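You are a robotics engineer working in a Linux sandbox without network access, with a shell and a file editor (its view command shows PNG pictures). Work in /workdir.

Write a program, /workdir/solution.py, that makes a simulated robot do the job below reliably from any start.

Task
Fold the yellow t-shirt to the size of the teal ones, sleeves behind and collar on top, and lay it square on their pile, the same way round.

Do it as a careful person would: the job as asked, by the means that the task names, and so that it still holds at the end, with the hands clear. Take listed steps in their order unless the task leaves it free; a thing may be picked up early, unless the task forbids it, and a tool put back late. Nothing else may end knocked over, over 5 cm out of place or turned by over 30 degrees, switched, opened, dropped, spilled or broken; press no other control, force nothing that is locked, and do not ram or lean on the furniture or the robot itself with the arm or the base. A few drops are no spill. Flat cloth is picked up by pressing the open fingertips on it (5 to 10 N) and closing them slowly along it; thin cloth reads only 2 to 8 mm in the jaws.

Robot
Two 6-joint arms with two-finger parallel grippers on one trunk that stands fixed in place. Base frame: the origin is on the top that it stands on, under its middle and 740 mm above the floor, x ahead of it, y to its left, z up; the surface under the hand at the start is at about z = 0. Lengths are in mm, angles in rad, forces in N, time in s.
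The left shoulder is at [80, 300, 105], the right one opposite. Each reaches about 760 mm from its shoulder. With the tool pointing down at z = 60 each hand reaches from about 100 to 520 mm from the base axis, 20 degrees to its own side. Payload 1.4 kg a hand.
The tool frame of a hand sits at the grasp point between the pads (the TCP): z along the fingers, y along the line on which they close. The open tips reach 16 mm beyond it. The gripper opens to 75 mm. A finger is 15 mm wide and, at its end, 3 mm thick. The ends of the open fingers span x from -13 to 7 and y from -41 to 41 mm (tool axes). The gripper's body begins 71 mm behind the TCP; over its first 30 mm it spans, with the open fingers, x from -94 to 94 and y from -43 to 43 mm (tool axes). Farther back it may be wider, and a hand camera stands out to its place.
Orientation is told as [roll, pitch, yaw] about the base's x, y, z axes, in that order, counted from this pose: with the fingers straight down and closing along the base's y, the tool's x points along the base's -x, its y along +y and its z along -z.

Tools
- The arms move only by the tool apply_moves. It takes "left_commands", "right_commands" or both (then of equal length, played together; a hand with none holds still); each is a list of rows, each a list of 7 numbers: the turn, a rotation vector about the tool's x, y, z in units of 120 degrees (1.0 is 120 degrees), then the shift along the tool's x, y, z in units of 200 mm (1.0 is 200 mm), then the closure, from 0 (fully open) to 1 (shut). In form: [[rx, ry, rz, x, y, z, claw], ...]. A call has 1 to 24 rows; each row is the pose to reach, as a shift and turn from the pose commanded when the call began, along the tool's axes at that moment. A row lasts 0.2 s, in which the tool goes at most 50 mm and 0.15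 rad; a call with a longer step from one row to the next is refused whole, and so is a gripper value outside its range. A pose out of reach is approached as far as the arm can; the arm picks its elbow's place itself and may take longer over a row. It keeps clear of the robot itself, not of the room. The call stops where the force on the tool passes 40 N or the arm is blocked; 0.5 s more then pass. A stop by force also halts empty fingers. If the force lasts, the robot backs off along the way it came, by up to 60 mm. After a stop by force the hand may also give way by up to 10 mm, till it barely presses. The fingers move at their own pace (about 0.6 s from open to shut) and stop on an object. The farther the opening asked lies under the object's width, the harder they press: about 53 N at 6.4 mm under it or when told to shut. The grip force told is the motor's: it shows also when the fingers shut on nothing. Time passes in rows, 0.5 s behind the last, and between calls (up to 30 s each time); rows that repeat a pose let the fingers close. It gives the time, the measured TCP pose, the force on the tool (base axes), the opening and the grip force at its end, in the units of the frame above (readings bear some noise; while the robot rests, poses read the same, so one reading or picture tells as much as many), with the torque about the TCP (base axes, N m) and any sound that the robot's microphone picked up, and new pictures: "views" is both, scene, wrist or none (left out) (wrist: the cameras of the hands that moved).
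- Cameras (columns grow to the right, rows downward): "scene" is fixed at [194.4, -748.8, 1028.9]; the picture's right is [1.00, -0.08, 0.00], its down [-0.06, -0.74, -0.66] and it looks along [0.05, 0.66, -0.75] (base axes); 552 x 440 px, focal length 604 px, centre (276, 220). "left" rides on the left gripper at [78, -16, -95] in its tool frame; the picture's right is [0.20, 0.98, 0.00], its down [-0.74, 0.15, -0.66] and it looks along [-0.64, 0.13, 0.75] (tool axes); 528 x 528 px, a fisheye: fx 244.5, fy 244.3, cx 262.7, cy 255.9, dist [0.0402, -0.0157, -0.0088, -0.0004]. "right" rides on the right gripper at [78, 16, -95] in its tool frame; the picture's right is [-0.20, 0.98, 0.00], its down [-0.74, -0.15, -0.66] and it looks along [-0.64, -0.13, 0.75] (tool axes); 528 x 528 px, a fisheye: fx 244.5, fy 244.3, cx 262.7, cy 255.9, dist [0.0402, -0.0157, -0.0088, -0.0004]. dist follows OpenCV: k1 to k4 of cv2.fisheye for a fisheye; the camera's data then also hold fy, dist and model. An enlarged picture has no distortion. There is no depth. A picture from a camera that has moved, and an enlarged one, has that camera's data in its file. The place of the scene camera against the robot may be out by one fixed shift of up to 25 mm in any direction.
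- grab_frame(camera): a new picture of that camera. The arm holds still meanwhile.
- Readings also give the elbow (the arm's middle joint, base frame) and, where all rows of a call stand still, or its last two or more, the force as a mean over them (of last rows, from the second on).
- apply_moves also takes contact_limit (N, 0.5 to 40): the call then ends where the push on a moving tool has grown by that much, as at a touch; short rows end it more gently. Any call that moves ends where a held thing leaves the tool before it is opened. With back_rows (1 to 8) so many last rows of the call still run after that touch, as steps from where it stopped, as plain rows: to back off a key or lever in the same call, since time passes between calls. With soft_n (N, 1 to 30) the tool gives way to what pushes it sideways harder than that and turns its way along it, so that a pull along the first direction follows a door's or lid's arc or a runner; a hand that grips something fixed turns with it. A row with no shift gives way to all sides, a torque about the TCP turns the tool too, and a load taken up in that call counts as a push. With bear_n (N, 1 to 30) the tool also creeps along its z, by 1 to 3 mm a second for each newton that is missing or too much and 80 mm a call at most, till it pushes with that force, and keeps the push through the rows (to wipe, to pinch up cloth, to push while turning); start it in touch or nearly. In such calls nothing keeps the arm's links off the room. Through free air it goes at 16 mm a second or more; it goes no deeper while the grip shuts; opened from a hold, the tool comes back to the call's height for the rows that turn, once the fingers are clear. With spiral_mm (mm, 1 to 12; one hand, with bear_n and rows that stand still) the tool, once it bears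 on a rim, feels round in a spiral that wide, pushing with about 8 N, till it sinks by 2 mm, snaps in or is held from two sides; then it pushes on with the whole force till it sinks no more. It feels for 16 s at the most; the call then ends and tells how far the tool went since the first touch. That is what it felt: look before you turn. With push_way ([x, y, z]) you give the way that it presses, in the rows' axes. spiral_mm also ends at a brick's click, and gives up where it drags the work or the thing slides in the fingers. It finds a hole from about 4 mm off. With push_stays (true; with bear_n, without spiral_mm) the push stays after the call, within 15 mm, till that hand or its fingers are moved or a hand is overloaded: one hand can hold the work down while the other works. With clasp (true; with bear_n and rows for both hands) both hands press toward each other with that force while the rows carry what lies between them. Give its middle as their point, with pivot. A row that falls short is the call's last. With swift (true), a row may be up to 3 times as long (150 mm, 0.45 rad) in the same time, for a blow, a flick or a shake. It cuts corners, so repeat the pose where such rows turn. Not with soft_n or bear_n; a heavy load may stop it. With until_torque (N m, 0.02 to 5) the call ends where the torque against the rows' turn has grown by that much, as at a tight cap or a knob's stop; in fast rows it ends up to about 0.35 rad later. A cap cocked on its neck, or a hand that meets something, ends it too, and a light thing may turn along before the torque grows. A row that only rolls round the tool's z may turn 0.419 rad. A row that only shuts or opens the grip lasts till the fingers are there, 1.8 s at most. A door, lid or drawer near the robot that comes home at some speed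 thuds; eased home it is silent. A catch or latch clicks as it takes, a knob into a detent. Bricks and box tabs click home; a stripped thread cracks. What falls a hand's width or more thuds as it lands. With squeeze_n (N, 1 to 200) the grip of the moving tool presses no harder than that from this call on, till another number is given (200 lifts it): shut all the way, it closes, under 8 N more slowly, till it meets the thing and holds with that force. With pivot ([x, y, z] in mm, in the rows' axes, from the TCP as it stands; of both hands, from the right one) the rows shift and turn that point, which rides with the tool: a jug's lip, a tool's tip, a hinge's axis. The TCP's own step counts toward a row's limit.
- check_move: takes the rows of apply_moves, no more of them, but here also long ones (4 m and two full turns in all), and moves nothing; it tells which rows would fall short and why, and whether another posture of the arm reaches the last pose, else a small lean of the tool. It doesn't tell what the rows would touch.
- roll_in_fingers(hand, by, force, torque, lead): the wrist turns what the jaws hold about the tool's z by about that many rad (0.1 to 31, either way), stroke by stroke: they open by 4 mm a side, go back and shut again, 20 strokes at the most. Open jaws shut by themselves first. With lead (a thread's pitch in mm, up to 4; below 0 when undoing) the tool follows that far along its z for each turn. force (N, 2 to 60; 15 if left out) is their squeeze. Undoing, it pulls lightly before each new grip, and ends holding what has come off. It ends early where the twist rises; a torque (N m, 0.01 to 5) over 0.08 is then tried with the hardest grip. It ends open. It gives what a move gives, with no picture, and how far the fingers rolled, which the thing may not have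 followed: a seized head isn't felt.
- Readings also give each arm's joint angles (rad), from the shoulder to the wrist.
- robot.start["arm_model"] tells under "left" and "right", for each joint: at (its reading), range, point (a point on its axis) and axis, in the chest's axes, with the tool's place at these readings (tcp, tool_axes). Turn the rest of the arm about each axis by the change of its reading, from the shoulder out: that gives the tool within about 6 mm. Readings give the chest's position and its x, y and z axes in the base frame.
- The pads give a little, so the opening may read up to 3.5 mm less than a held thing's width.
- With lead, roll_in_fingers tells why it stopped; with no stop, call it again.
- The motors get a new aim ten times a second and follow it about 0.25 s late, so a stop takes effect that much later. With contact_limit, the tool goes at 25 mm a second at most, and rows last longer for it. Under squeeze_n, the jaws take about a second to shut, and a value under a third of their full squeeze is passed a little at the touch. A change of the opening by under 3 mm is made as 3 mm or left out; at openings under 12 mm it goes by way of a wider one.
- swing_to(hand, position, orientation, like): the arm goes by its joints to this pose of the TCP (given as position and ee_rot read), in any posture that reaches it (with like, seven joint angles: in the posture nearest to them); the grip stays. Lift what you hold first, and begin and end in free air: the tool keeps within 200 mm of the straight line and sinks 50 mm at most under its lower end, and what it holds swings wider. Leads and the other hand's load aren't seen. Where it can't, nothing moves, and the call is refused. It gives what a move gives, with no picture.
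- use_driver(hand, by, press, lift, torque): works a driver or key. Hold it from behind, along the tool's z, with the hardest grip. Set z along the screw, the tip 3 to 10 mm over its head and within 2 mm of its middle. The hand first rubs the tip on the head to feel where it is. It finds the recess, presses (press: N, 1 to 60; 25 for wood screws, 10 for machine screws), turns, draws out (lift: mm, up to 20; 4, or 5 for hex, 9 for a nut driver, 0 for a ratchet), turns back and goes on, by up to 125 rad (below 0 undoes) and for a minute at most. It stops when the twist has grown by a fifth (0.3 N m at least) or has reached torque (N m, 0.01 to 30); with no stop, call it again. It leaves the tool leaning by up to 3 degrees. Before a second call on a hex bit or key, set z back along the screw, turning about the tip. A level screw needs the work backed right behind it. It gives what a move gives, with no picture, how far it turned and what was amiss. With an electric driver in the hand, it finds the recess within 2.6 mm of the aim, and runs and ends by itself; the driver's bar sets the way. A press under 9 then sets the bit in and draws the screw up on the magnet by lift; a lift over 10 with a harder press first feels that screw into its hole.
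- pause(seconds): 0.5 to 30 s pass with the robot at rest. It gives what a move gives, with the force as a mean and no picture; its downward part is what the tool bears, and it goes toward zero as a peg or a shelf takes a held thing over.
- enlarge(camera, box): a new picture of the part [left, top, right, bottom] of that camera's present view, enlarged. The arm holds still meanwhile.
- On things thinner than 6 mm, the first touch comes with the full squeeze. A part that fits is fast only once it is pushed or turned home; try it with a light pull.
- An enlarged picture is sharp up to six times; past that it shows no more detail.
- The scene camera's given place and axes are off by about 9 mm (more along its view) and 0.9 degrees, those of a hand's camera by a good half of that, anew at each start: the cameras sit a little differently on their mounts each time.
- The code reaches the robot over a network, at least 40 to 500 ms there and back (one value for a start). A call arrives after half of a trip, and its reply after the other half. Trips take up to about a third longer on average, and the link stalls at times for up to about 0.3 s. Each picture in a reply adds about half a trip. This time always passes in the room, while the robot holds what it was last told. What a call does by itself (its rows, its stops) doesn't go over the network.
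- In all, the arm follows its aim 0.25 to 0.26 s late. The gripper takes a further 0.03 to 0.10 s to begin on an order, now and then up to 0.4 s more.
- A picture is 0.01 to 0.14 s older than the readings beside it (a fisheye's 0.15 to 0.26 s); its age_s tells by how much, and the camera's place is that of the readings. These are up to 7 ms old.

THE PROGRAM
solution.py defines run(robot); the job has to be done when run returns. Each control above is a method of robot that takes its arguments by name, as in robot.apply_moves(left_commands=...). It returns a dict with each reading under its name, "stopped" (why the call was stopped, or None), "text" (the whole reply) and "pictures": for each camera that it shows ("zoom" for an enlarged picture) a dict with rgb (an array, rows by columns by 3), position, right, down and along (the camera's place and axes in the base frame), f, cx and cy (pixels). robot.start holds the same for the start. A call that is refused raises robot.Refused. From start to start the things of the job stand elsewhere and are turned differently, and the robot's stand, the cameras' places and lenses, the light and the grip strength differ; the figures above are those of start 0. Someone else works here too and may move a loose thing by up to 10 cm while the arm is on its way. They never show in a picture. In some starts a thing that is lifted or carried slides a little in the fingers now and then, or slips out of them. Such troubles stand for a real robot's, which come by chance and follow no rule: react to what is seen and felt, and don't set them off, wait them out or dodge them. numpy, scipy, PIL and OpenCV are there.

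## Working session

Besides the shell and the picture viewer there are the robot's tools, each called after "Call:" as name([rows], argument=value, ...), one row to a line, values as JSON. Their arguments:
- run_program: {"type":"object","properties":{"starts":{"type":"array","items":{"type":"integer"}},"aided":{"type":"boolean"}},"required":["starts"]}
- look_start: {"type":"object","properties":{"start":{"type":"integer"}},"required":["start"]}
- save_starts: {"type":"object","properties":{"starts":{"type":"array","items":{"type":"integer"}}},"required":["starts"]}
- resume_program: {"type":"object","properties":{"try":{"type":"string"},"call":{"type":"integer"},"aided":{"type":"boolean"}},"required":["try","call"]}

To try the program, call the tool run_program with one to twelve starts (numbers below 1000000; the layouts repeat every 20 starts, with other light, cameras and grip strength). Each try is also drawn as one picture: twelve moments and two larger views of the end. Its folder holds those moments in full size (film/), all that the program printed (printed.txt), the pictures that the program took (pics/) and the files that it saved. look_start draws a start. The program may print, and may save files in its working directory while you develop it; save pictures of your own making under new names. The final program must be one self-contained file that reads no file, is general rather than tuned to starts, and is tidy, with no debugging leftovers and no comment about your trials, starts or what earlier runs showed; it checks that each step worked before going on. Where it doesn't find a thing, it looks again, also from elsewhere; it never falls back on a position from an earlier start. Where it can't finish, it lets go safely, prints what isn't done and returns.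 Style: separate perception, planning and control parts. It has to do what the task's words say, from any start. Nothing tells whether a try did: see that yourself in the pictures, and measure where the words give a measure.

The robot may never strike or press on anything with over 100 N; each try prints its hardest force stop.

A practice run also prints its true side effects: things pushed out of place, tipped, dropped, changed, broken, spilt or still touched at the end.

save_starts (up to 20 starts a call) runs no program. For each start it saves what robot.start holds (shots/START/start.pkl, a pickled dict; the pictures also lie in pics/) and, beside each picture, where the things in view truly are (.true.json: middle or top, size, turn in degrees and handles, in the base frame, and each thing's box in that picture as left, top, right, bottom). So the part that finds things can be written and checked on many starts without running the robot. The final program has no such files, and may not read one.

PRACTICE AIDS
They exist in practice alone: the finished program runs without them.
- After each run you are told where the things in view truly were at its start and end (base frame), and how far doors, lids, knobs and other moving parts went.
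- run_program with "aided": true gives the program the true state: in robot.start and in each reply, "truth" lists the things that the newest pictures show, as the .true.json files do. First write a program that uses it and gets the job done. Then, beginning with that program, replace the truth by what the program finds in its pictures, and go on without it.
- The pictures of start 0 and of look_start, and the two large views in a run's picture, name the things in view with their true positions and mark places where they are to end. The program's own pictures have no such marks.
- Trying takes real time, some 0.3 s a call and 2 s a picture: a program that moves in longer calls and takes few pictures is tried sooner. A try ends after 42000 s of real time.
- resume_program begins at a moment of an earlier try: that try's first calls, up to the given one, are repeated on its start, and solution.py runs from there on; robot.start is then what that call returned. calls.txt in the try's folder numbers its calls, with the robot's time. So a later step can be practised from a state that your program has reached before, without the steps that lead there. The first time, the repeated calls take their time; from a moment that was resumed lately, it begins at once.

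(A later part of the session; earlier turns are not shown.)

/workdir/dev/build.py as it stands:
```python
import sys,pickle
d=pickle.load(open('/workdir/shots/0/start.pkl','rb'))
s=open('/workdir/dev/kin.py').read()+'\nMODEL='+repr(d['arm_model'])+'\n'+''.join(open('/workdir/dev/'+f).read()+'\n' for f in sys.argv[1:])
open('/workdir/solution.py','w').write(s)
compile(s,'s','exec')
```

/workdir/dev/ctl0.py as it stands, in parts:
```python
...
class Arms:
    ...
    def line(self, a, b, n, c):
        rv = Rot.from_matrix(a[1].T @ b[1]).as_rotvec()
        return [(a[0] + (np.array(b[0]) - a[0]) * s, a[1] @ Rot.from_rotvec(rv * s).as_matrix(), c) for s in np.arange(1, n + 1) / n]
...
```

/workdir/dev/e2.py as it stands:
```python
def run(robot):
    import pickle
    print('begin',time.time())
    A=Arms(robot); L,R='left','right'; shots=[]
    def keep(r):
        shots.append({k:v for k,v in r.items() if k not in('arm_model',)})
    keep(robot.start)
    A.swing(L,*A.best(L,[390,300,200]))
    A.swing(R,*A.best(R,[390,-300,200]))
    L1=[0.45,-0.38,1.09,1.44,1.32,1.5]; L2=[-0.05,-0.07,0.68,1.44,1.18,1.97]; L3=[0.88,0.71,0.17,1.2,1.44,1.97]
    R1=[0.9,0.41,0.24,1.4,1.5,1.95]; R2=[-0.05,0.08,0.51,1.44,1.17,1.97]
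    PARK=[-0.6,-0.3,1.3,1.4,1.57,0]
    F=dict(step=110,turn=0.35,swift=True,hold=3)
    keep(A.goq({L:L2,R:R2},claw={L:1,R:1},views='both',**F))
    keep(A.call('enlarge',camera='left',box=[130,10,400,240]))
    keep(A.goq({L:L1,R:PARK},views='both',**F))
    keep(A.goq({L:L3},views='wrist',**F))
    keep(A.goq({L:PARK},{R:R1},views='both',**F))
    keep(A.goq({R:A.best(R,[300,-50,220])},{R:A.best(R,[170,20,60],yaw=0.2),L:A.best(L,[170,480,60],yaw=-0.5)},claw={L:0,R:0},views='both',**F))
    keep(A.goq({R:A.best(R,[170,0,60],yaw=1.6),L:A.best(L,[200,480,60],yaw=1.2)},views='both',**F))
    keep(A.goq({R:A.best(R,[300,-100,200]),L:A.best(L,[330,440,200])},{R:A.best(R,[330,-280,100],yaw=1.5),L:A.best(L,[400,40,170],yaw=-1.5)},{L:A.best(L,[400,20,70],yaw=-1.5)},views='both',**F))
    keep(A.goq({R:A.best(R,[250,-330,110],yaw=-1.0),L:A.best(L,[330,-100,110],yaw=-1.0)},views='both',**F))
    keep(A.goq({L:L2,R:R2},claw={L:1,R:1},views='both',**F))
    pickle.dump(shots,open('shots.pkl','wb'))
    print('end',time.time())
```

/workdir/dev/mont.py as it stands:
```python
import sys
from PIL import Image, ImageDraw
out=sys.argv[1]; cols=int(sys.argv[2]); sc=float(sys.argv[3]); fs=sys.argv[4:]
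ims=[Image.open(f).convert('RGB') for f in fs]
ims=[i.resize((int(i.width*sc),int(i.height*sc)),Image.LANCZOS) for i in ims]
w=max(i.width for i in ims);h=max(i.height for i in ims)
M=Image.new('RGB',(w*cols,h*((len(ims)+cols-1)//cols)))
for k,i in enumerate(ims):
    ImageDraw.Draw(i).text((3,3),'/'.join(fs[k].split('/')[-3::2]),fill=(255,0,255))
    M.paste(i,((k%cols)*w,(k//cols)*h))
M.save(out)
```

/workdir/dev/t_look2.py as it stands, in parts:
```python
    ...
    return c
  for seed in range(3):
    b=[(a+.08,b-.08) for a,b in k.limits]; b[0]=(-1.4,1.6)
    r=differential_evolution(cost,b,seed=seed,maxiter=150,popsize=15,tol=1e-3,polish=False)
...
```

```bash
cd /workdir/dev; sed -i 's/b\[0\]=(-1.4,1.6)/b[0]=(-1.4,1.6); b[2]=(0.65,2.9); b[3]=(-1.4,1.44); b[5]=(-1.95,1.95)/; s/range(3)/range(2)/' t_look2.py; python3 t_look2.py
```

```text
left [110, 470, -50, 450]
   [0.51, -0.38, 1.08, 1.44, 1.38, 1.55] tcp [222. 123. 450.] [-1.    0.09  0.89] cam [121. 113. 521.] [ 0.81  0.11 -0.57] down [-0.02  0.99  0.16] 1.05 0.03 1.32
   [0.48, -0.39, 1.11, 1.44, 1.35, 1.52] tcp [222. 126. 446.] [-1.    0.08  0.88] cam [121. 117. 517.] [ 0.81  0.1  -0.57] down [-0.    0.99  0.17] 1.05 0.03 1.32
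left [150, 450, 0, 350]
   [1.1, -0.17, 1.11, 1.44, 2.18, -1.95] tcp [301. 111. 435.] [ 0.69  0.69 -2.54] cam [275. 182. 533.] [ 0.19 -0.58 -0.79] down [-0.96 -0.29 -0.01] 1.02 0.0 1.08
   [-0.08, -0.08, 0.71, 1.44, 1.12, 1.94] tcp [350. 214. 518.] [-1.05  0.54  1.43] cam [271. 190. 610.] [ 0.62  0.22 -0.75] down [-0.54  0.81 -0.21] 1.02 0.0 1.06
right [110, 470, -50, 450]
   [0.87, 0.21, 0.65, 1.2, 1.46, 1.93] tcp [295.  71. 472.] [ 1.05  0.37 -0.78] cam [207.  54. 557.] [ 0.72  0.12 -0.69] down [ 0.09 -0.99 -0.08] 1.02 0.0 1.22
   [-0.84, -0.54, 0.65, -0.94, 0.13, -0.11] tcp [ 54. -48. 682.] [-1.72  0.93  2.28] cam [  30. -161.  726.] [ 0.18  0.91 -0.37] down [-0.82 -0.07 -0.56] 1.02 0.0 1.45
right [170, 470, -330, -40]
   [-0.09, 0.01, 0.65, 1.39, 1.1, 1.94] tcp [ 384. -218.  518.] [ 1.06  0.55 -1.42] cam [ 305. -194.  610.] [ 0.63 -0.21 -0.75] down [-0.53 -0.81 -0.22] 1.02 0.0 1.05
   [-0.08, 0.01, 0.65, 1.39, 1.11, 1.94] tcp [ 382. -216.  519.] [ 1.07  0.54 -1.42] cam [ 302. -192.  610.] [ 0.63 -0.21 -0.74] down [-0.53 -0.82 -0.22] 1.02 0.0 1.05
left [170, 470, -330, -40]
   [0.86, 0.48, 0.65, 0.96, 1.4, 1.95] tcp [ 366. -158.  395.] [-1.    0.41  0.77] cam [ 284. -137.  486.] [ 0.67 -0.14 -0.73] down [ 0.11  0.99 -0.09] 1.02 0.0 1.1
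   [0.85, 0.49, 0.66, 0.95, 1.37, 1.95] tcp [ 368. -161.  390.] [-0.99  0.42  0.75] cam [ 288. -139.  481.] [ 0.65 -0.15 -0.74] down [ 0.13  0.99 -0.09] 1.02 0.0 1.1
```

```bash
cd /workdir/dev; sed -i 's/L3=\[0.88,0.71,0.17,1.2,1.44,1.97\]/L3=[0.86,0.48,0.65,0.96,1.4,1.95]/; s/R1=\[0.9,0.41,0.24,1.4,1.5,1.95\]; R2=\[-0.05,0.08,0.51,1.44,1.17,1.97\]/R1=[0.87,0.21,0.65,1.2,1.46,1.93]; R2=[-0.09,0.01,0.65,1.39,1.1,1.94]/; s/keep(A.goq({R:A.best(R,\[250,-330,110\]/keep(A.goq({L:A.best(L,[380,20,140],yaw=-1.3)},{R:A.best(R,[250,-330,110]/' e2.py; python3 build.py ctl0.py e2.py; python3 fake.py | grep -v '^\['
```

```text
begin 1798487632.98453
   rows 9 arm-arm 351 zmin 237
   rows 9 arm-arm 363 zmin 333
   rows 7 arm-arm 257 zmin 398
   rows 16 arm-arm 302 zmin 333
   rows 13 arm-arm 289 zmin 60
   rows 8 arm-arm 291 zmin 60
   rows 13 arm-arm 226 zmin 70
   rows 12 arm-arm 210 zmin 100
   rows 11 arm-arm 227 zmin 146
end 1798487633.178872
```

Call:
run_program(starts=[0,1,8,10,16,19], aided=true)

```text
start 0: the program ran to its end; ended at 38 s after 12 calls; force stops 0; side effects: none; picture: runs/005_start0/film.png
truly, at the start (base frame, mm): yellow t-shirt middle [279.0, 207.0, 32.0], its own corners (two of the hem, then the upper outer ends) [[275.0, 286.0, 1.0], [283.0, 214.0, 1.0], [181.0, 158.0, 1.0], [356.0, 262.0, 1.0]], the middle of its top edge [257.0, 123.0, 5.0], 20% lying open; folded teal t-shirt middle [308.0, -191.0, 40.0], turned 91.0 degrees; folded teal t-shirt middle [298.0, -195.0, 19.0], turned 89.0 degrees; white board middle [303.0, -195.0, 5.0], turned 90.0 degrees
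truly, at the end (base frame, mm): yellow t-shirt middle [279.0, 207.0, 32.0], its own corners (two of the hem, then the upper outer ends) [[275.0, 286.0, 1.0], [283.0, 214.0, 1.0], [181.0, 158.0, 1.0], [356.0, 262.0, 1.0]], the middle of its top edge [257.0, 123.0, 5.0], 20% lying open
begin 1798487752.1808224
[swing_to t=1.1 real 3.7] l [391.6, 298.4, 201.6] [-0.002, -0.253, -0.004] F[-7.3, 1.2, -5.6] w75.2 g0.1 r [398.5, -295.8, 119.3] [0.009, 0.028, 0.0] F[2.1, -1.0, 1.2] w75.2 g0.1   
[swing_to t=2.5 real 3.9] l [391.6, 299.1, 200.6] [-0.004, -0.249, -0.002] F[-0.5, -0.8, -0.5] w75.2 g0.0 r [390.1, -298.3, 200.6] [0.003, -0.241, -0.002] F[-5.5, 0.1, -4.7] w75.2 g0.1   
[apply_moves t=5.3 real 10.6] l [352.7, 217.0, 513.6] [-1.045, 0.531, 1.469] F[0.6, -0.1, 0.6] w0.0 g36.0 r [383.0, -217.1, 516.8] [1.061, 0.541, -1.421] F[-0.3, -0.5, 0.8] w0.0 g37.0   
[enlarge t=None real 4.0]   0.50 times; it has an f, cx and cy of its own
[apply_moves t=9.5 real 11.1] l [224.3, 128.3, 450.9] [-1.01, 0.079, 0.871] F[-0.6, 0.2, -1.1] w0.0 g37.0 r [265.3, -439.0, 334.1] [0.011, -0.74, -0.602] F[0.7, -0.2, 1.1] w0.0 g37.1   
[apply_moves t=12.7 real 10.6] l [362.5, -160.3, 394.8] [-1.005, 0.41, 0.758] F[-0.5, 1.1, -2.4] w0.0 g36.3   
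[apply_moves t=17.1 real 13.2] l [260.5, 442.7, 331.3] [-0.003, -0.749, 0.601] F[0.8, -0.2, 1.1] w0.0 g36.5 r [298.8, 70.2, 473.5] [1.045, 0.365, -0.78] F[1.2, 0.7, 2.1] w0.0 g37.5   
[apply_moves t=21.2 real 12.9] l [168.4, 483.3, 56.8] [-0.002, 0.0, -0.503] F[0.4, 0.0, 0.5] w75.2 g0.0 r [170.5, 20.6, 61.6] [0.007, -0.002, 0.206] F[1.2, -1.2, 0.3] w75.2 g0.1   
[apply_moves t=24.6 real 10.6] l [198.0, 477.7, 58.3] [0.0, 0.005, 1.196] F[-1.1, -1.3, -0.1] w75.2 g0.1 r [169.4, 0.4, 59.2] [0.002, 0.004, 1.597] F[-2.1, -7.1, -2.3] w75.2 g0.1   
[apply_moves t=28.8 real 12.2] l [398.6, 16.8, 56.4] [0.01, -0.005, -1.501] F[2.8, -1.4, -2.3] w75.2 g0.1 r [329.5, -281.9, 99.7] [0.004, 0.002, 1.498] F[2.3, 1.6, 0.4] w75.2 g0.1   
[apply_moves t=32.9 real 11.0] l [330.0, -99.6, 112.9] [0.01, -0.305, -1.004] F[0.8, 0.5, 0.7] w75.2 g0.0 r [251.9, -330.4, 109.6] [0.0, -0.005, -0.991] F[1.5, -0.1, 0.4] w75.2 g0.0   
[apply_moves t=36.7 real 12.8] l [349.5, 212.3, 521.7] [-1.056, 0.529, 1.464] F[0.3, -1.3, -0.1] w0.0 g40.4 r [383.7, -218.6, 519.4] [1.067, 0.536, -1.421] F[-0.1, -0.1, -1.4] w0.0 g36.9   
end 1798487869.1944253

start 1: the program ran to its end; ended at 31 s after 12 calls; force stops 0; side effects: none; picture: runs/005_start1/film.png
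truly, at the start (base frame, mm): yellow t-shirt middle [261.0, 213.0, 32.0], its own corners (two of the hem, then the upper outer ends) [[265.0, 134.0, 1.0], [257.0, 206.0, 1.0], [359.0, 262.0, 1.0], [184.0, 158.0, 1.0]], the middle of its top edge [283.0, 297.0, 5.0], 20% lying open; folded teal t-shirt middle [346.0, -173.0, 40.0], turned 95.0 degrees; folded teal t-shirt middle [334.0, -181.0, 19.0], turned 93.0 degrees; white board middle [341.0, -178.0, 5.0], turned 94.0 degrees
truly, at the end (base frame, mm): yellow t-shirt middle [261.0, 213.0, 32.0], its own corners (two of the hem, then the upper outer ends) [[265.0, 134.0, 1.0], [257.0, 206.0, 1.0], [359.0, 262.0, 1.0], [184.0, 158.0, 1.0]], the middle of its top edge [283.0, 297.0, 5.0], 20% lying open
begin 1798487747.5478156
[swing_to t=1.0 real 4.2] l [391.2, 298.3, 203.0] [-0.005, -0.26, -0.002] F[-4.4, 1.8, -5.5] w75.0 g0.0 r [396.1, -296.5, 121.1] [0.007, 0.039, 0.019] F[2.9, 0.4, 0.9] w75.0 g0.1   
[swing_to t=2.1 real 3.7] l [390.5, 298.9, 202.1] [-0.005, -0.255, 0.0] F[-1.0, 0.2, -0.7] w75.0 g0.1 r [390.1, -298.7, 201.5] [0.005, -0.248, 0.002] F[5.1, 0.2, 5.2] w75.0 g0.0   
[apply_moves t=4.6 real 10.2] l [354.4, 213.8, 520.2] [-1.056, 0.527, 1.466] F[0.1, 0.1, -2.4] w0.0 g38.8 r [382.5, -215.6, 519.5] [1.072, 0.536, -1.41] F[-0.5, 0.4, -1.3] w0.0 g42.8   
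[enlarge t=None real 3.0]   0.50 times; it has an f, cx and cy of its own
[apply_moves t=7.8 real 9.0] l [223.3, 127.4, 450.7] [-1.013, 0.085, 0.866] F[0.7, 1.8, -0.2] w0.0 g38.9 r [262.6, -438.7, 333.3] [0.009, -0.738, -0.604] F[0.6, -0.7, 2.2] w0.0 g43.3   
[apply_moves t=10.2 real 8.9] l [364.8, -159.3, 393.3] [-0.999, 0.41, 0.761] F[1.1, -0.6, 0.4] w0.0 g39.2   
[apply_moves t=14.2 real 13.1] l [264.2, 438.6, 334.8] [-0.002, -0.751, 0.606] F[0.9, -0.8, 2.3] w0.0 g39.2 r [293.2, 72.3, 469.4] [1.045, 0.365, -0.778] F[0.6, 0.3, 1.4] w0.0 g43.3   
[apply_moves t=17.9 real 12.4] l [171.2, 481.1, 61.1] [0.003, -0.009, -0.501] F[1.1, 0.1, 0.0] w75.0 g0.0 r [170.9, 21.0, 62.2] [0.002, -0.003, 0.208] F[0.1, 0.2, 1.2] w74.7 g0.2   
[apply_moves t=20.5 real 9.8] l [199.9, 479.1, 59.6] [-0.002, 0.002, 1.196] F[-0.8, 0.2, -0.6] w75.0 g0.1 r [171.0, 0.0, 60.0] [-0.001, 0.002, 1.593] F[0.6, 0.8, 0.6] w74.7 g0.2   
[apply_moves t=24.2 real 13.4] l [400.0, 21.5, 65.1] [0.018, -0.007, -1.503] F[0.9, -2.2, -1.2] w75.0 g0.1 r [329.6, -279.3, 100.0] [0.002, 0.005, 1.499] F[2.4, 1.2, 0.2] w74.7 g0.0   
[apply_moves t=27.6 real 13.4] l [329.6, -99.0, 111.4] [0.012, -0.298, -1.004] F[-2.1, 3.1, -1.5] w75.0 g0.0 r [252.2, -330.3, 110.3] [0.002, -0.005, -0.995] F[1.5, 0.5, 1.2] w74.7 g0.0   
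[apply_moves t=30.9 real 10.0] l [352.0, 213.4, 523.8] [-1.066, 0.525, 1.461] F[-0.3, -1.4, 0.1] w0.0 g35.6 r [384.1, -217.3, 518.9] [1.07, 0.538, -1.419] F[0.3, -1.4, 0.6] w0.0 g42.7   
end 1798487858.812687

start 8: the program ran to its end; ended at 32 s after 12 calls; force stops 0; side effects: none; picture: runs/005_start8/film.png
truly, at the start (base frame, mm): yellow t-shirt middle [279.0, 207.0, 32.0], its own corners (two of the hem, then the upper outer ends) [[275.0, 286.0, 1.0], [283.0, 214.0, 1.0], [181.0, 158.0, 1.0], [356.0, 262.0, 1.0]], the middle of its top edge [257.0, 123.0, 5.0], 20% lying open; folded teal t-shirt middle [313.0, -188.0, 40.0], turned 86.0 degrees; folded teal t-shirt middle [303.0, -187.0, 19.0], turned 84.0 degrees; white board middle [308.0, -192.0, 5.0], turned 85.0 degrees
truly, at the end (base frame, mm): yellow t-shirt middle [279.0, 207.0, 32.0], its own corners (two of the hem, then the upper outer ends) [[275.0, 286.0, 1.0], [283.0, 214.0, 1.0], [181.0, 158.0, 1.0], [356.0, 262.0, 1.0]], the middle of its top edge [257.0, 123.0, 5.0], 20% lying open
begin 1798487751.522963
[swing_to t=1.1 real 3.0] l [390.4, 298.3, 200.0] [-0.005, -0.24, 0.0] F[-7.5, 0.8, -7.1] w75.0 g0.0 r [398.4, -295.8, 125.2] [0.009, 0.033, 0.002] F[1.7, -0.6, 0.5] w75.0 g0.0   
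[swing_to t=2.3 real 3.5] l [390.3, 298.5, 199.1] [-0.005, -0.24, 0.0] F[0.7, 0.5, 1.4] w75.0 g0.0 r [390.7, -298.2, 200.6] [0.003, -0.247, 0.0] F[-1.2, 1.1, -2.5] w75.0 g0.0   
[apply_moves t=4.8 real 10.8] l [352.9, 214.8, 518.5] [-1.05, 0.529, 1.464] F[0.7, -0.3, 0.8] w0.0 g43.7 r [382.0, -216.5, 518.8] [1.077, 0.54, -1.412] F[-0.2, 1.5, -2.6] w0.0 g41.5   
[enlarge t=None real 3.2]   0.50 times; it has an f, cx and cy of its own
[apply_moves t=8.1 real 11.1] l [223.3, 127.2, 450.2] [-1.012, 0.079, 0.871] F[1.1, 0.8, 1.4] w0.0 g44.0 r [262.9, -437.7, 333.2] [0.004, -0.739, -0.602] F[1.0, -0.3, 2.3] w0.0 g41.5   
[apply_moves t=10.7 real 9.2] l [364.5, -160.6, 398.0] [-1.007, 0.408, 0.761] F[-3.5, 2.9, -4.5] w0.0 g43.8   
[apply_moves t=14.8 real 12.8] l [264.6, 437.4, 338.3] [-0.002, -0.75, 0.602] F[0.5, 0.6, 2.7] w0.0 g43.3 r [294.4, 70.1, 472.1] [1.047, 0.37, -0.773] F[-1.3, -3.3, -5.8] w0.0 g42.2   
[apply_moves t=18.5 real 12.0] l [170.7, 479.1, 61.1] [-0.002, -0.004, -0.499] F[1.1, 0.7, 0.5] w75.0 g0.2 r [170.8, 18.5, 60.7] [0.002, -0.007, 0.203] F[-0.3, -2.5, -0.6] w75.0 g0.1   
[apply_moves t=21.2 real 9.9] l [199.4, 478.5, 60.6] [0.0, 0.004, 1.197] F[-2.0, -3.4, -0.7] w75.0 g0.1 r [170.6, -0.6, 59.7] [-0.003, 0.0, 1.595] F[-0.2, -1.3, 0.2] w75.0 g0.1   
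[apply_moves t=25.1 real 13.1] l [397.7, 20.7, 60.2] [0.007, -0.002, -1.501] F[4.0, -3.9, -0.7] w75.0 g0.1 r [330.1, -280.0, 100.4] [0.0, 0.005, 1.496] F[1.7, 0.8, 1.0] w75.0 g0.1   
[apply_moves t=28.7 real 12.3] l [329.5, -97.4, 112.2] [0.009, -0.297, -1.007] F[-0.8, 1.8, -0.2] w75.0 g0.0 r [251.1, -330.9, 110.2] [0.002, -0.003, -0.998] F[1.2, -0.8, 1.1] w75.0 g0.1   
[apply_moves t=32.0 real 12.4] l [351.8, 213.6, 523.3] [-1.068, 0.525, 1.459] F[-0.8, -0.6, -3.1] w0.0 g41.9 r [380.5, -217.9, 521.5] [1.082, 0.536, -1.412] F[-1.9, -0.7, -1.6] w0.0 g44.0   
end 1798487864.9369261

start 10: the program ran to its end; ended at 28 s after 12 calls; force stops 0; side effects: none; picture: runs/005_start10/film.png
truly, at the start (base frame, mm): yellow t-shirt middle [279.0, 207.0, 32.0], its own corners (two of the hem, then the upper outer ends) [[275.0, 286.0, 1.0], [283.0, 214.0, 1.0], [181.0, 158.0, 1.0], [356.0, 262.0, 1.0]], the middle of its top edge [257.0, 123.0, 5.0], 20% lying open; folded teal t-shirt middle [301.0, -189.0, 40.0], turned 77.0 degrees; folded teal t-shirt middle [291.0, -188.0, 19.0], turned 74.0 degrees; white board middle [295.0, -192.0, 5.0], turned 75.0 degrees
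truly, at the end (base frame, mm): yellow t-shirt middle [279.0, 207.0, 32.0], its own corners (two of the hem, then the upper outer ends) [[275.0, 286.0, 1.0], [283.0, 214.0, 1.0], [181.0, 158.0, 1.0], [356.0, 262.0, 1.0]], the middle of its top edge [257.0, 123.0, 5.0], 20% lying open
begin 1798487747.548804
[swing_to t=0.9 real 4.4] l [391.0, 298.3, 203.7] [0.0, -0.26, -0.003] F[0.0, 0.3, 0.0] w75.0 g0.1 r [399.7, -295.6, 124.7] [0.007, 0.0, 0.0] F[-0.1, 0.1, -0.3] w75.0 g0.1   
[swing_to t=1.9 real 2.9] l [391.0, 298.5, 203.6] [-0.001, -0.258, -0.002] F[-1.8, -0.5, -0.4] w75.0 g0.0 r [389.8, -299.0, 205.4] [0.0, -0.255, 0.0] F[-0.9, -0.1, 0.4] w75.0 g0.0   
[apply_moves t=4.4 real 10.6] l [355.1, 213.6, 520.7] [-1.046, 0.529, 1.471] F[0.0, -1.3, -0.7] w0.0 g38.9 r [382.6, -217.0, 518.2] [1.066, 0.539, -1.416] F[5.2, 1.3, 12.3] w0.0 g39.8   
[enlarge t=None real 1.8]   0.50 times; it has an f, cx and cy of its own
[apply_moves t=7.0 real 9.1] l [224.0, 127.3, 449.5] [-1.012, 0.082, 0.876] F[0.4, 0.4, 1.0] w0.0 g39.5 r [263.7, -439.6, 333.8] [0.005, -0.738, -0.604] F[0.7, 0.6, 0.8] w0.0 g39.3   
[apply_moves t=9.1 real 6.6] l [366.6, -162.2, 388.2] [-0.993, 0.411, 0.765] F[-1.9, 3.2, -5.1] w0.0 g39.1   
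[apply_moves t=12.9 real 12.3] l [264.2, 437.6, 334.0] [-0.002, -0.749, 0.599] F[0.6, 0.1, 0.9] w0.0 g39.3 r [296.9, 67.8, 474.1] [1.049, 0.363, -0.783] F[-1.0, -0.5, -2.5] w0.0 g39.3   
[apply_moves t=16.2 real 11.5] l [168.6, 481.3, 62.9] [0.005, 0.01, -0.497] F[0.4, 0.7, 0.8] w75.0 g0.2 r [169.7, 19.8, 62.5] [0.007, 0.002, 0.202] F[0.3, -0.1, 0.4] w75.0 g0.0   
[apply_moves t=18.4 real 7.9] l [199.4, 478.6, 59.8] [0.002, 0.002, 1.197] F[0.4, -0.5, -0.6] w75.0 g0.0 r [171.0, -0.9, 59.2] [0.004, 0.005, 1.595] F[0.2, 0.8, -0.7] w75.0 g0.1   
[apply_moves t=21.7 real 12.3] l [399.5, 20.8, 61.1] [0.014, -0.012, -1.497] F[-0.7, -0.1, -0.8] w75.0 g0.0 r [328.3, -280.1, 99.0] [0.011, 0.0, 1.502] F[2.8, 1.1, 1.4] w75.0 g0.0   
[apply_moves t=24.8 real 10.2] l [330.1, -99.1, 111.3] [0.009, -0.302, -1.006] F[-0.5, 2.4, -0.1] w75.0 g0.0 r [251.2, -329.8, 109.8] [0.002, -0.002, -0.995] F[1.3, 0.0, 0.5] w75.0 g0.1   
[apply_moves t=27.9 real 9.2] l [349.7, 214.3, 523.4] [-1.066, 0.524, 1.461] F[0.8, -0.5, 4.6] w0.0 g39.0 r [382.9, -218.0, 517.0] [1.065, 0.539, -1.417] F[1.0, -1.0, -0.7] w0.0 g34.8   
end 1798487846.499132

start 16: the program ran to its end; ended at 31 s after 12 calls; force stops 0; side effects: none; picture: runs/005_start16/film.png
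truly, at the start (base frame, mm): yellow t-shirt middle [279.0, 207.0, 32.0], its own corners (two of the hem, then the upper outer ends) [[275.0, 286.0, 1.0], [283.0, 214.0, 1.0], [181.0, 158.0, 1.0], [356.0, 262.0, 1.0]], the middle of its top edge [257.0, 123.0, 5.0], 20% lying open; folded teal t-shirt middle [323.0, -175.0, 40.0], turned 89.0 degrees; folded teal t-shirt middle [313.0, -177.0, 19.0], turned 87.0 degrees; white board middle [318.0, -180.0, 5.0], turned 88.0 degrees
truly, at the end (base frame, mm): yellow t-shirt middle [279.0, 207.0, 32.0], its own corners (two of the hem, then the upper outer ends) [[275.0, 286.0, 1.0], [283.0, 214.0, 1.0], [181.0, 158.0, 1.0], [356.0, 262.0, 1.0]], the middle of its top edge [257.0, 123.0, 5.0], 20% lying open
begin 1798487753.143482
[swing_to t=1.0 real 3.2] l [389.7, 299.3, 202.9] [-0.004, -0.25, 0.002] F[-8.4, -0.4, -7.2] w75.0 g0.1 r [399.0, -296.6, 118.9] [0.002, 0.026, -0.004] F[0.8, 0.8, 1.5] w75.0 g0.2   
[swing_to t=2.1 real 3.1] l [389.7, 298.8, 202.8] [-0.004, -0.25, 0.002] F[-3.4, -1.6, -2.7] w75.0 g0.1 r [390.0, -298.6, 202.0] [0.003, -0.246, -0.002] F[0.1, 0.4, 0.9] w75.0 g0.0   
[apply_moves t=4.6 real 10.2] l [353.4, 212.5, 521.0] [-1.051, 0.529, 1.468] F[-1.6, 1.0, -7.2] w0.0 g39.2 r [384.0, -214.7, 518.2] [1.065, 0.543, -1.414] F[-0.2, 0.0, 1.6] w0.0 g38.3   
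[enlarge t=None real 2.6]   0.50 times; it has an f, cx and cy of its own
[apply_moves t=7.7 real 10.6] l [221.7, 127.0, 450.4] [-1.011, 0.087, 0.868] F[1.4, 0.5, 2.4] w0.0 g39.8 r [264.5, -439.9, 333.4] [0.012, -0.742, -0.605] F[0.9, -0.5, 1.6] w0.0 g38.5   
[apply_moves t=10.1 real 7.3] l [365.4, -160.0, 391.0] [-0.998, 0.409, 0.764] F[-0.6, 1.1, -2.6] w0.0 g39.2   
[apply_moves t=14.1 real 14.4] l [261.1, 439.1, 331.7] [-0.001, -0.747, 0.602] F[0.6, -0.6, -0.3] w0.0 g39.3 r [293.0, 66.7, 473.1] [1.049, 0.365, -0.779] F[0.1, -0.3, -2.4] w0.0 g38.3   
[apply_moves t=17.6 real 11.6] l [171.3, 479.1, 58.9] [0.004, -0.002, -0.501] F[1.0, 0.1, 1.1] w75.0 g0.1 r [171.9, 18.2, 63.1] [0.0, 0.002, 0.2] F[0.5, 1.2, 1.0] w74.8 g0.2   
[apply_moves t=20.2 real 8.1] l [199.2, 477.7, 59.7] [0.002, 0.005, 1.199] F[-1.2, -1.4, -0.6] w75.0 g0.0 r [171.0, -0.0, 60.8] [0.002, 0.002, 1.592] F[0.6, 0.6, -0.3] w74.8 g0.1   
[apply_moves t=23.8 real 11.3] l [400.8, 20.5, 62.4] [0.01, -0.002, -1.503] F[1.3, -1.9, -1.5] w75.0 g0.0 r [328.2, -281.1, 99.7] [0.007, 0.004, 1.501] F[1.7, 1.6, 0.9] w74.8 g0.0   
[apply_moves t=27.1 real 10.0] l [331.7, -98.8, 112.5] [0.007, -0.302, -1.005] F[-2.6, 3.4, -1.7] w75.0 g0.0 r [251.6, -329.2, 110.7] [0.002, -0.003, -0.995] F[0.7, 0.2, 0.5] w74.8 g0.1   
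[apply_moves t=30.3 real 10.6] l [352.3, 213.6, 522.4] [-1.063, 0.527, 1.463] F[-0.1, -0.6, -0.1] w0.0 g42.9 r [384.5, -217.7, 516.6] [1.075, 0.536, -1.417] F[-0.4, -0.1, -2.9] w0.0 g39.4   
end 1798487856.3052158

start 19: the program ran to its end; ended at 30 s after 12 calls; force stops 0; side effects: none; picture: runs/005_start19/film.png
truly, at the start (base frame, mm): yellow t-shirt middle [261.0, 213.0, 32.0], its own corners (two of the hem, then the upper outer ends) [[265.0, 134.0, 1.0], [257.0, 206.0, 1.0], [359.0, 262.0, 1.0], [184.0, 158.0, 1.0]], the middle of its top edge [283.0, 297.0, 5.0], 20% lying open; folded teal t-shirt middle [332.0, -181.0, 40.0], turned 108.0 degrees; folded teal t-shirt middle [323.0, -192.0, 19.0], turned 105.0 degrees; white board middle [328.0, -187.0, 5.0], turned 107.0 degrees
truly, at the end (base frame, mm): yellow t-shirt middle [261.0, 213.0, 32.0], its own corners (two of the hem, then the upper outer ends) [[265.0, 134.0, 1.0], [257.0, 206.0, 1.0], [359.0, 262.0, 1.0], [184.0, 158.0, 1.0]], the middle of its top edge [283.0, 297.0, 5.0], 20% lying open
begin 1798487751.9190092
[swing_to t=1.0 real 3.1] l [391.1, 298.4, 201.7] [-0.005, -0.251, 0.0] F[-6.9, -0.7, -5.9] w75.1 g0.1 r [398.2, -296.2, 119.1] [0.007, 0.031, 0.009] F[0.2, 0.3, 0.2] w75.1 g0.0   
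[swing_to t=2.0 real 3.2] l [391.1, 298.1, 201.7] [-0.005, -0.251, 0.0] F[-0.9, -0.9, -0.4] w75.1 g0.0 r [390.4, -299.0, 202.4] [0.004, -0.25, 0.004] F[-4.6, -0.1, -4.9] w75.1 g0.2   
[apply_moves t=4.5 real 10.2] l [355.7, 215.4, 518.1] [-1.045, 0.527, 1.473] F[-0.5, 0.2, -2.8] w0.0 g42.6 r [384.7, -214.2, 520.2] [1.065, 0.536, -1.417] F[1.8, 2.2, 1.9] w0.0 g36.8   
[enlarge t=None real 2.4]   0.50 times; it has an f, cx and cy of its own
[apply_moves t=7.5 real 8.8] l [224.0, 128.3, 448.9] [-1.011, 0.081, 0.868] F[0.9, 1.0, 2.0] w0.0 g41.9 r [262.2, -436.9, 334.6] [0.005, -0.74, -0.605] F[1.1, -0.1, 2.0] w0.0 g37.0   
[apply_moves t=9.8 real 8.4] l [365.8, -159.9, 396.8] [-1.001, 0.412, 0.761] F[-6.6, 8.9, -12.0] w0.0 g42.2   
[apply_moves t=13.8 real 11.6] l [265.6, 434.3, 333.8] [-0.002, -0.744, 0.604] F[0.2, 0.7, 0.8] w0.0 g42.6 r [296.5, 72.5, 470.5] [1.04, 0.365, -0.784] F[-0.6, -1.6, -0.5] w0.0 g36.7   
[apply_moves t=17.3 real 11.2] l [168.8, 480.0, 63.5] [0.005, -0.003, -0.502] F[0.1, 0.4, 1.0] w75.1 g0.1 r [168.8, 19.6, 63.3] [0.004, -0.002, 0.199] F[-0.3, -1.4, -0.1] w75.1 g0.0   
[apply_moves t=19.9 real 8.2] l [198.2, 478.3, 60.9] [0.002, 0.002, 1.192] F[-0.9, -0.5, -0.3] w75.1 g0.0 r [170.4, -0.6, 60.8] [0.002, 0.0, 1.594] F[1.1, 1.6, 0.5] w75.1 g0.0   
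[apply_moves t=23.4 real 11.7] l [399.1, 19.3, 61.0] [0.014, -0.009, -1.501] F[3.6, -3.3, -0.7] w75.1 g0.3 r [331.1, -280.0, 99.9] [0.003, 0.005, 1.501] F[1.7, 1.9, 0.4] w75.1 g0.0   
[apply_moves t=26.8 real 13.3] l [329.9, -98.4, 112.6] [0.01, -0.298, -1.003] F[-2.7, 3.2, -1.6] w75.1 g0.0 r [252.1, -331.2, 109.5] [0.002, -0.002, -1.0] F[1.8, 1.1, 1.6] w75.1 g0.0   
[apply_moves t=29.9 real 9.5] l [354.7, 212.4, 521.6] [-1.059, 0.529, 1.461] F[0.0, -1.4, 0.9] w0.0 g36.5 r [383.9, -214.6, 518.2] [1.066, 0.536, -1.419] F[-1.1, 1.0, -3.9] w0.0 g42.4   
end 1798487853.5569324
```

```bash
cd /workdir/runs/005_start0/pics; ls | grep png | tr '\n' ' '; python3 ../../../dev/mont.py /workdir/pics/a.png 4 1 003_left.png 003_right.png 004_zoom.png 005_left.png 006_left.png 007_right.png 008_left.png 008_right.png 009_left.png 009_right.png 010_left.png 010_right.png 2>&1 | tail -1
```

```text
000_left.png 000_right.png 000_scene.png 003_left.png 003_right.png 003_scene.png 004_zoom.png 005_left.png 005_right.png 005_scene.png 006_left.png 007_left.png 007_right.png 007_scene.png 008_left.png 008_right.png 008_scene.png 009_left.png 009_right.png 009_scene.png 010_left.png 010_right.png 010_scene.png 011_left.png 011_right.png 011_scene.png 012_left.png 012_right.png 012_scene.png 
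```

View /workdir/pics/a.png

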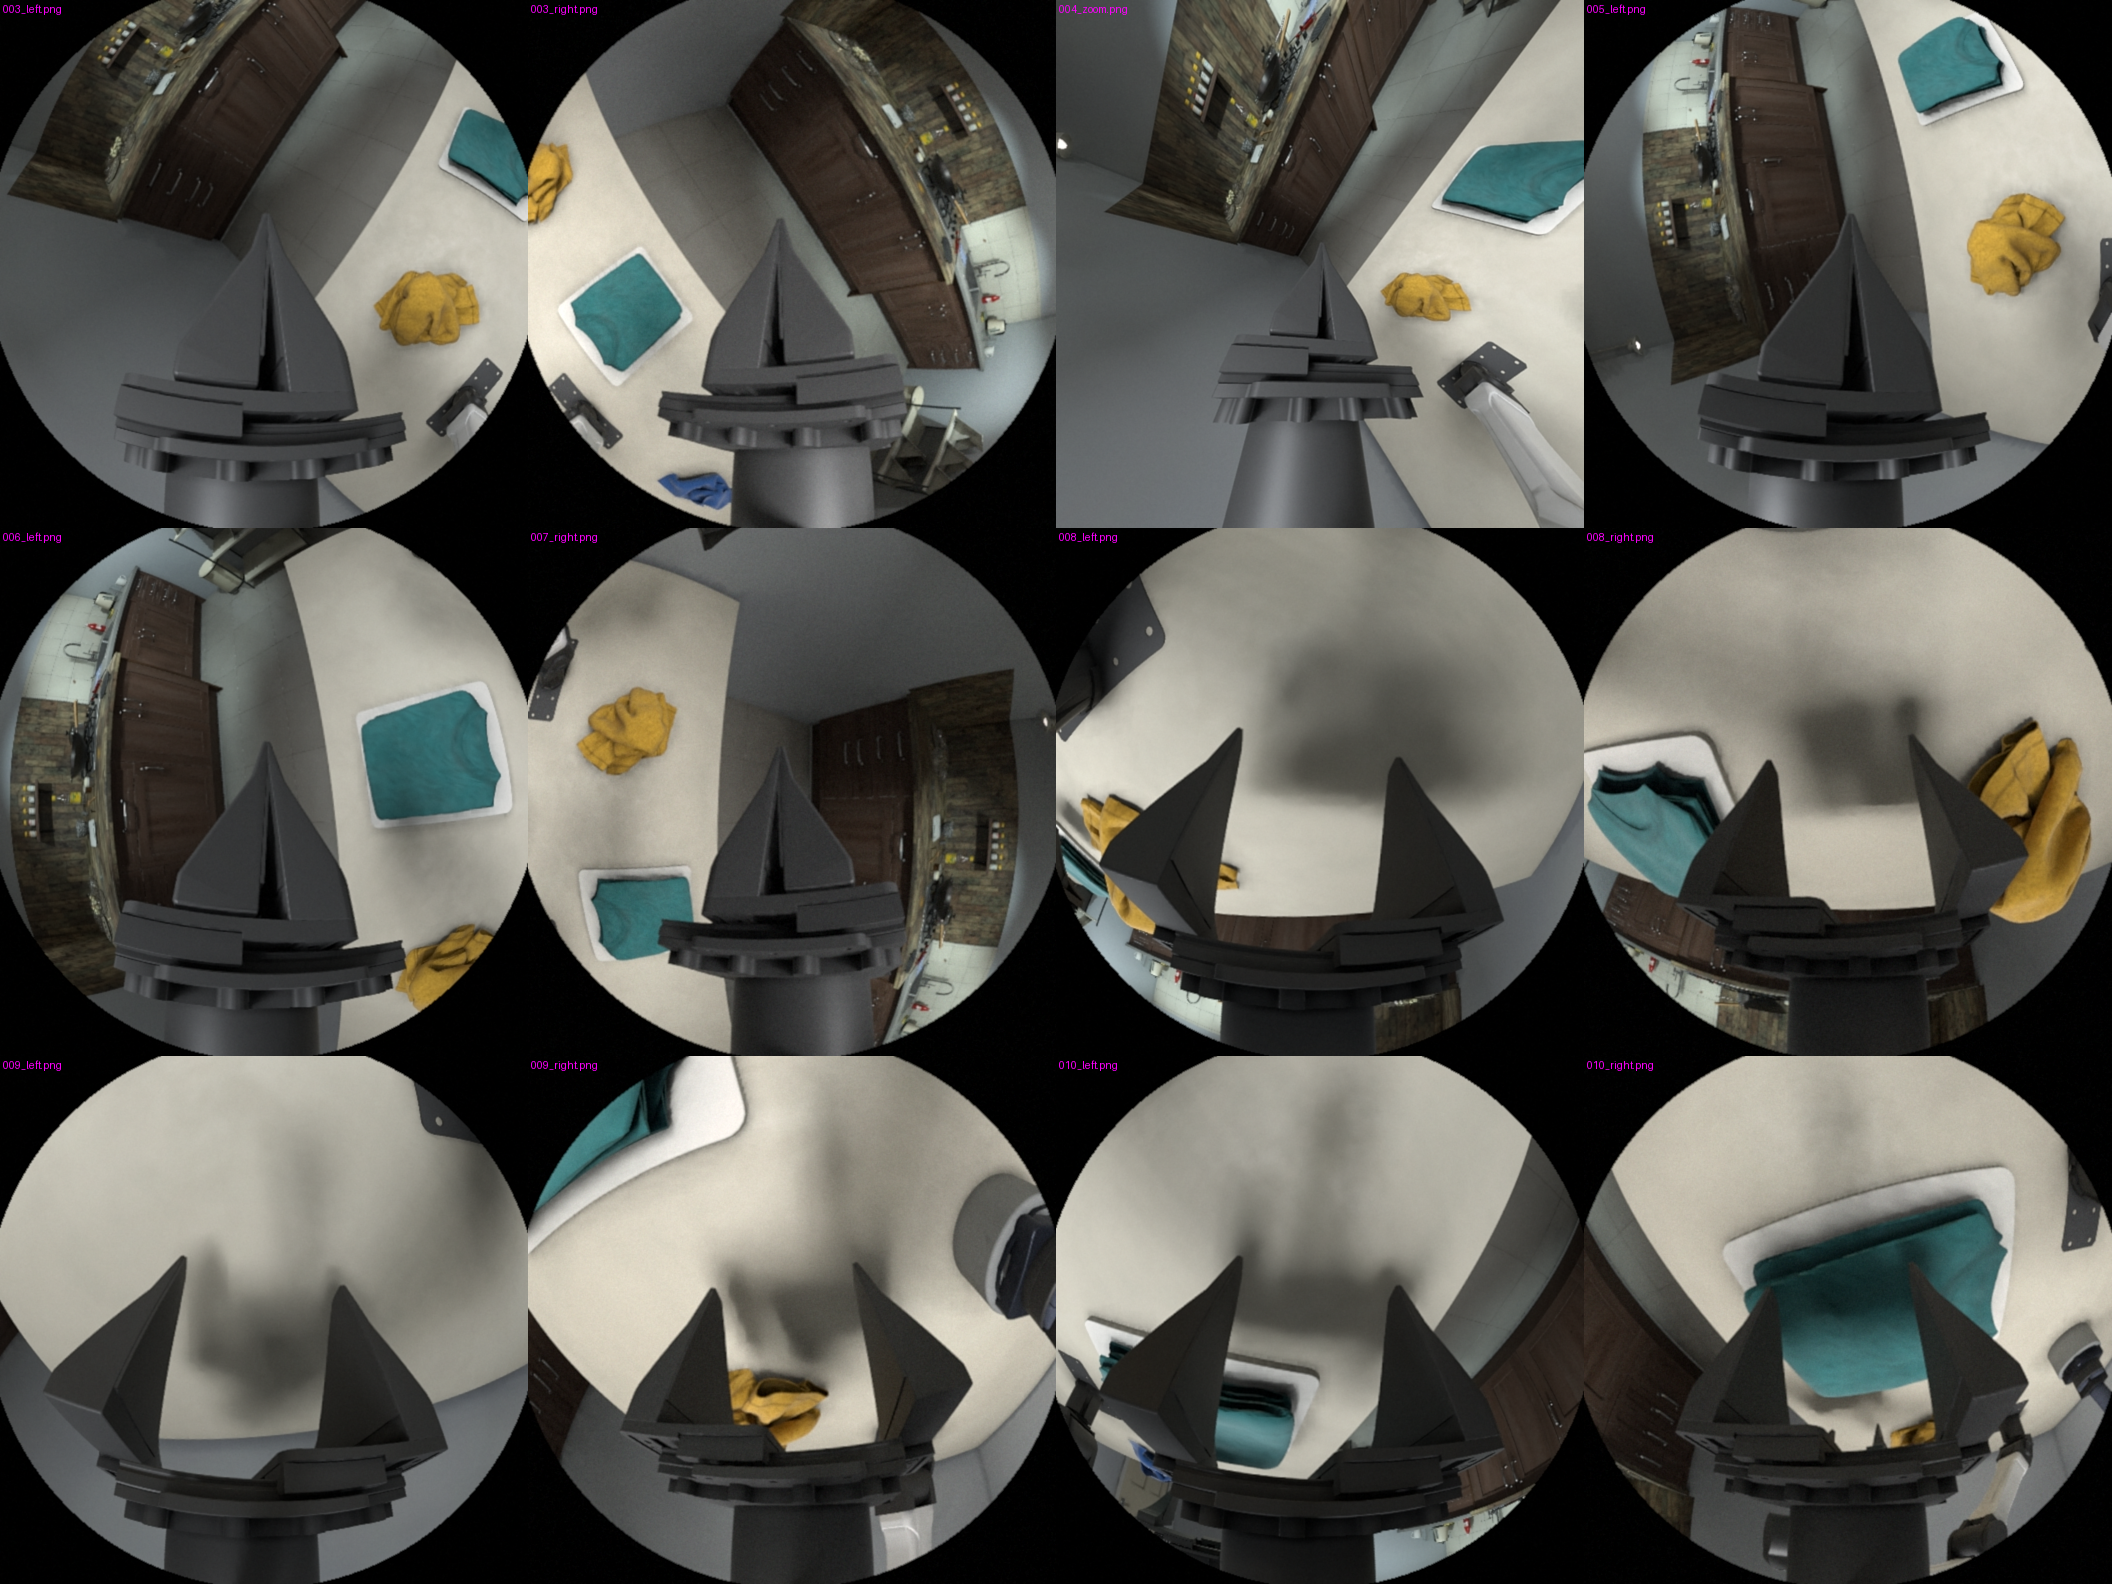

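```bash
cd /workdir/dev; cat > cam0.py <<'EOF'
import numpy as np, cv2
class View:
    def __init__(s, pic):
        s.rgb=pic['rgb']; s.C=np.array(pic['position'],float)
        R=np.array([pic['right'],pic['down'],pic['along']],float).T
        u,_,v=np.linalg.svd(R); s.R=u@v
        s.f=np.array([pic['f'],pic.get('fy',pic['f'])]); s.c=np.array([pic['cx'],pic['cy']])
        s.k=np.array(pic['dist']) if pic.get('model')=='fisheye' else None
    def project(s,X,C=None,R=None):
        v=(np.asarray(X,float)-(s.C if C is None else C))@(s.R if R is None else R)
        if s.k is None:
            return v[...,:2]/np.maximum(v[...,2:],1e-6)*s.f+s.c
        r=np.hypot(v[...,0],v[...,1])+1e-9; th=np.minimum(np.arctan2(r,v[...,2]),1.4); t=th*th
        td=th*(1+t*(s.k[0]+t*(s.k[1]+t*(s.k[2]+t*s.k[3]))))
        return v[...,:2]*(td/r)[...,None]*s.f+s.c
    def local_rays(s,uv):
        m=(np.asarray(uv,float)-s.c)/s.f
        if s.k is None:
            v=np.concatenate([m,np.ones_like(m[...,:1])],-1); return v/np.linalg.norm(v,axis=-1,keepdims=True)
        td=np.hypot(m[...,0],m[...,1])+1e-9; th=td.copy()
        for _ in range(6):
            t=th*th; th=td/(1+t*(s.k[0]+t*(s.k[1]+t*(s.k[2]+t*s.k[3]))))
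        return np.concatenate([m*(np.sin(th)/td)[...,None],np.cos(th)[...,None]],-1)
    def on_plane(s,uv,z=0.0):
        d=s.local_rays(uv)@s.R.T; return s.C+d*((z-s.C[2])/d[...,2])[...,None]
    def ortho(s,x0,x1,y0,y1,res=2.0,z=0.0):
        X,Y=np.meshgrid(np.arange(x1,x0,-res),np.arange(y1,y0,-res),indexing='ij')
        uv=s.project(np.dstack([X,Y,np.full_like(X,z)])).astype(np.float32)
        return cv2.remap(s.rgb,uv[...,0],uv[...,1],cv2.INTER_LINEAR)
EOF
cat > t_o.py <<'EOF'
from cam0 import *; import pickle,json
from PIL import Image
rows=[]
for n in (0,1,8,10):
    S=pickle.load(open(f'../runs/005_start{n}/shots.pkl','rb'))
    T=json.load(open(f'../shots/{n}/pics/000_scene.true.json'))['things']
    row=[]
    for i,h in ((1,'left'),(1,'right'),(5,'right'),(5,'scene')):
        v=View(S[i]['pictures'][h]); o=v.ortho(-100,560,-500,800,2.5).copy()
        P=lambda x,y:(int((800-y)/2.5),int((560-x)/2.5))
        for y in(-300,0,300): cv2.drawMarker(o,P(60 if y else 0,y),(255,0,0),0,10)
        cv2.line(o,P(470,800),P(470,-500),(255,0,0))
        b=[t for t in T if 'board' in t['name']][0]; a=np.radians(b['yaw'])
        pts=[P(*(np.array(b['centre'][:2])+sx*110*np.array([np.cos(a),np.sin(a)])+sy*130*np.array([-np.sin(a),np.cos(a)]))) for sx,sy in((1,1),(1,-1),(-1,-1),(-1,1))]
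        cv2.polylines(o,[np.array(pts)],True,(255,0,0)); row.append(o)
    rows.append(np.hstack(row))
Image.fromarray(np.vstack(rows)).save('../pics/a.png')
EOF
python3 t_o.py
```

```text
(no output)
```

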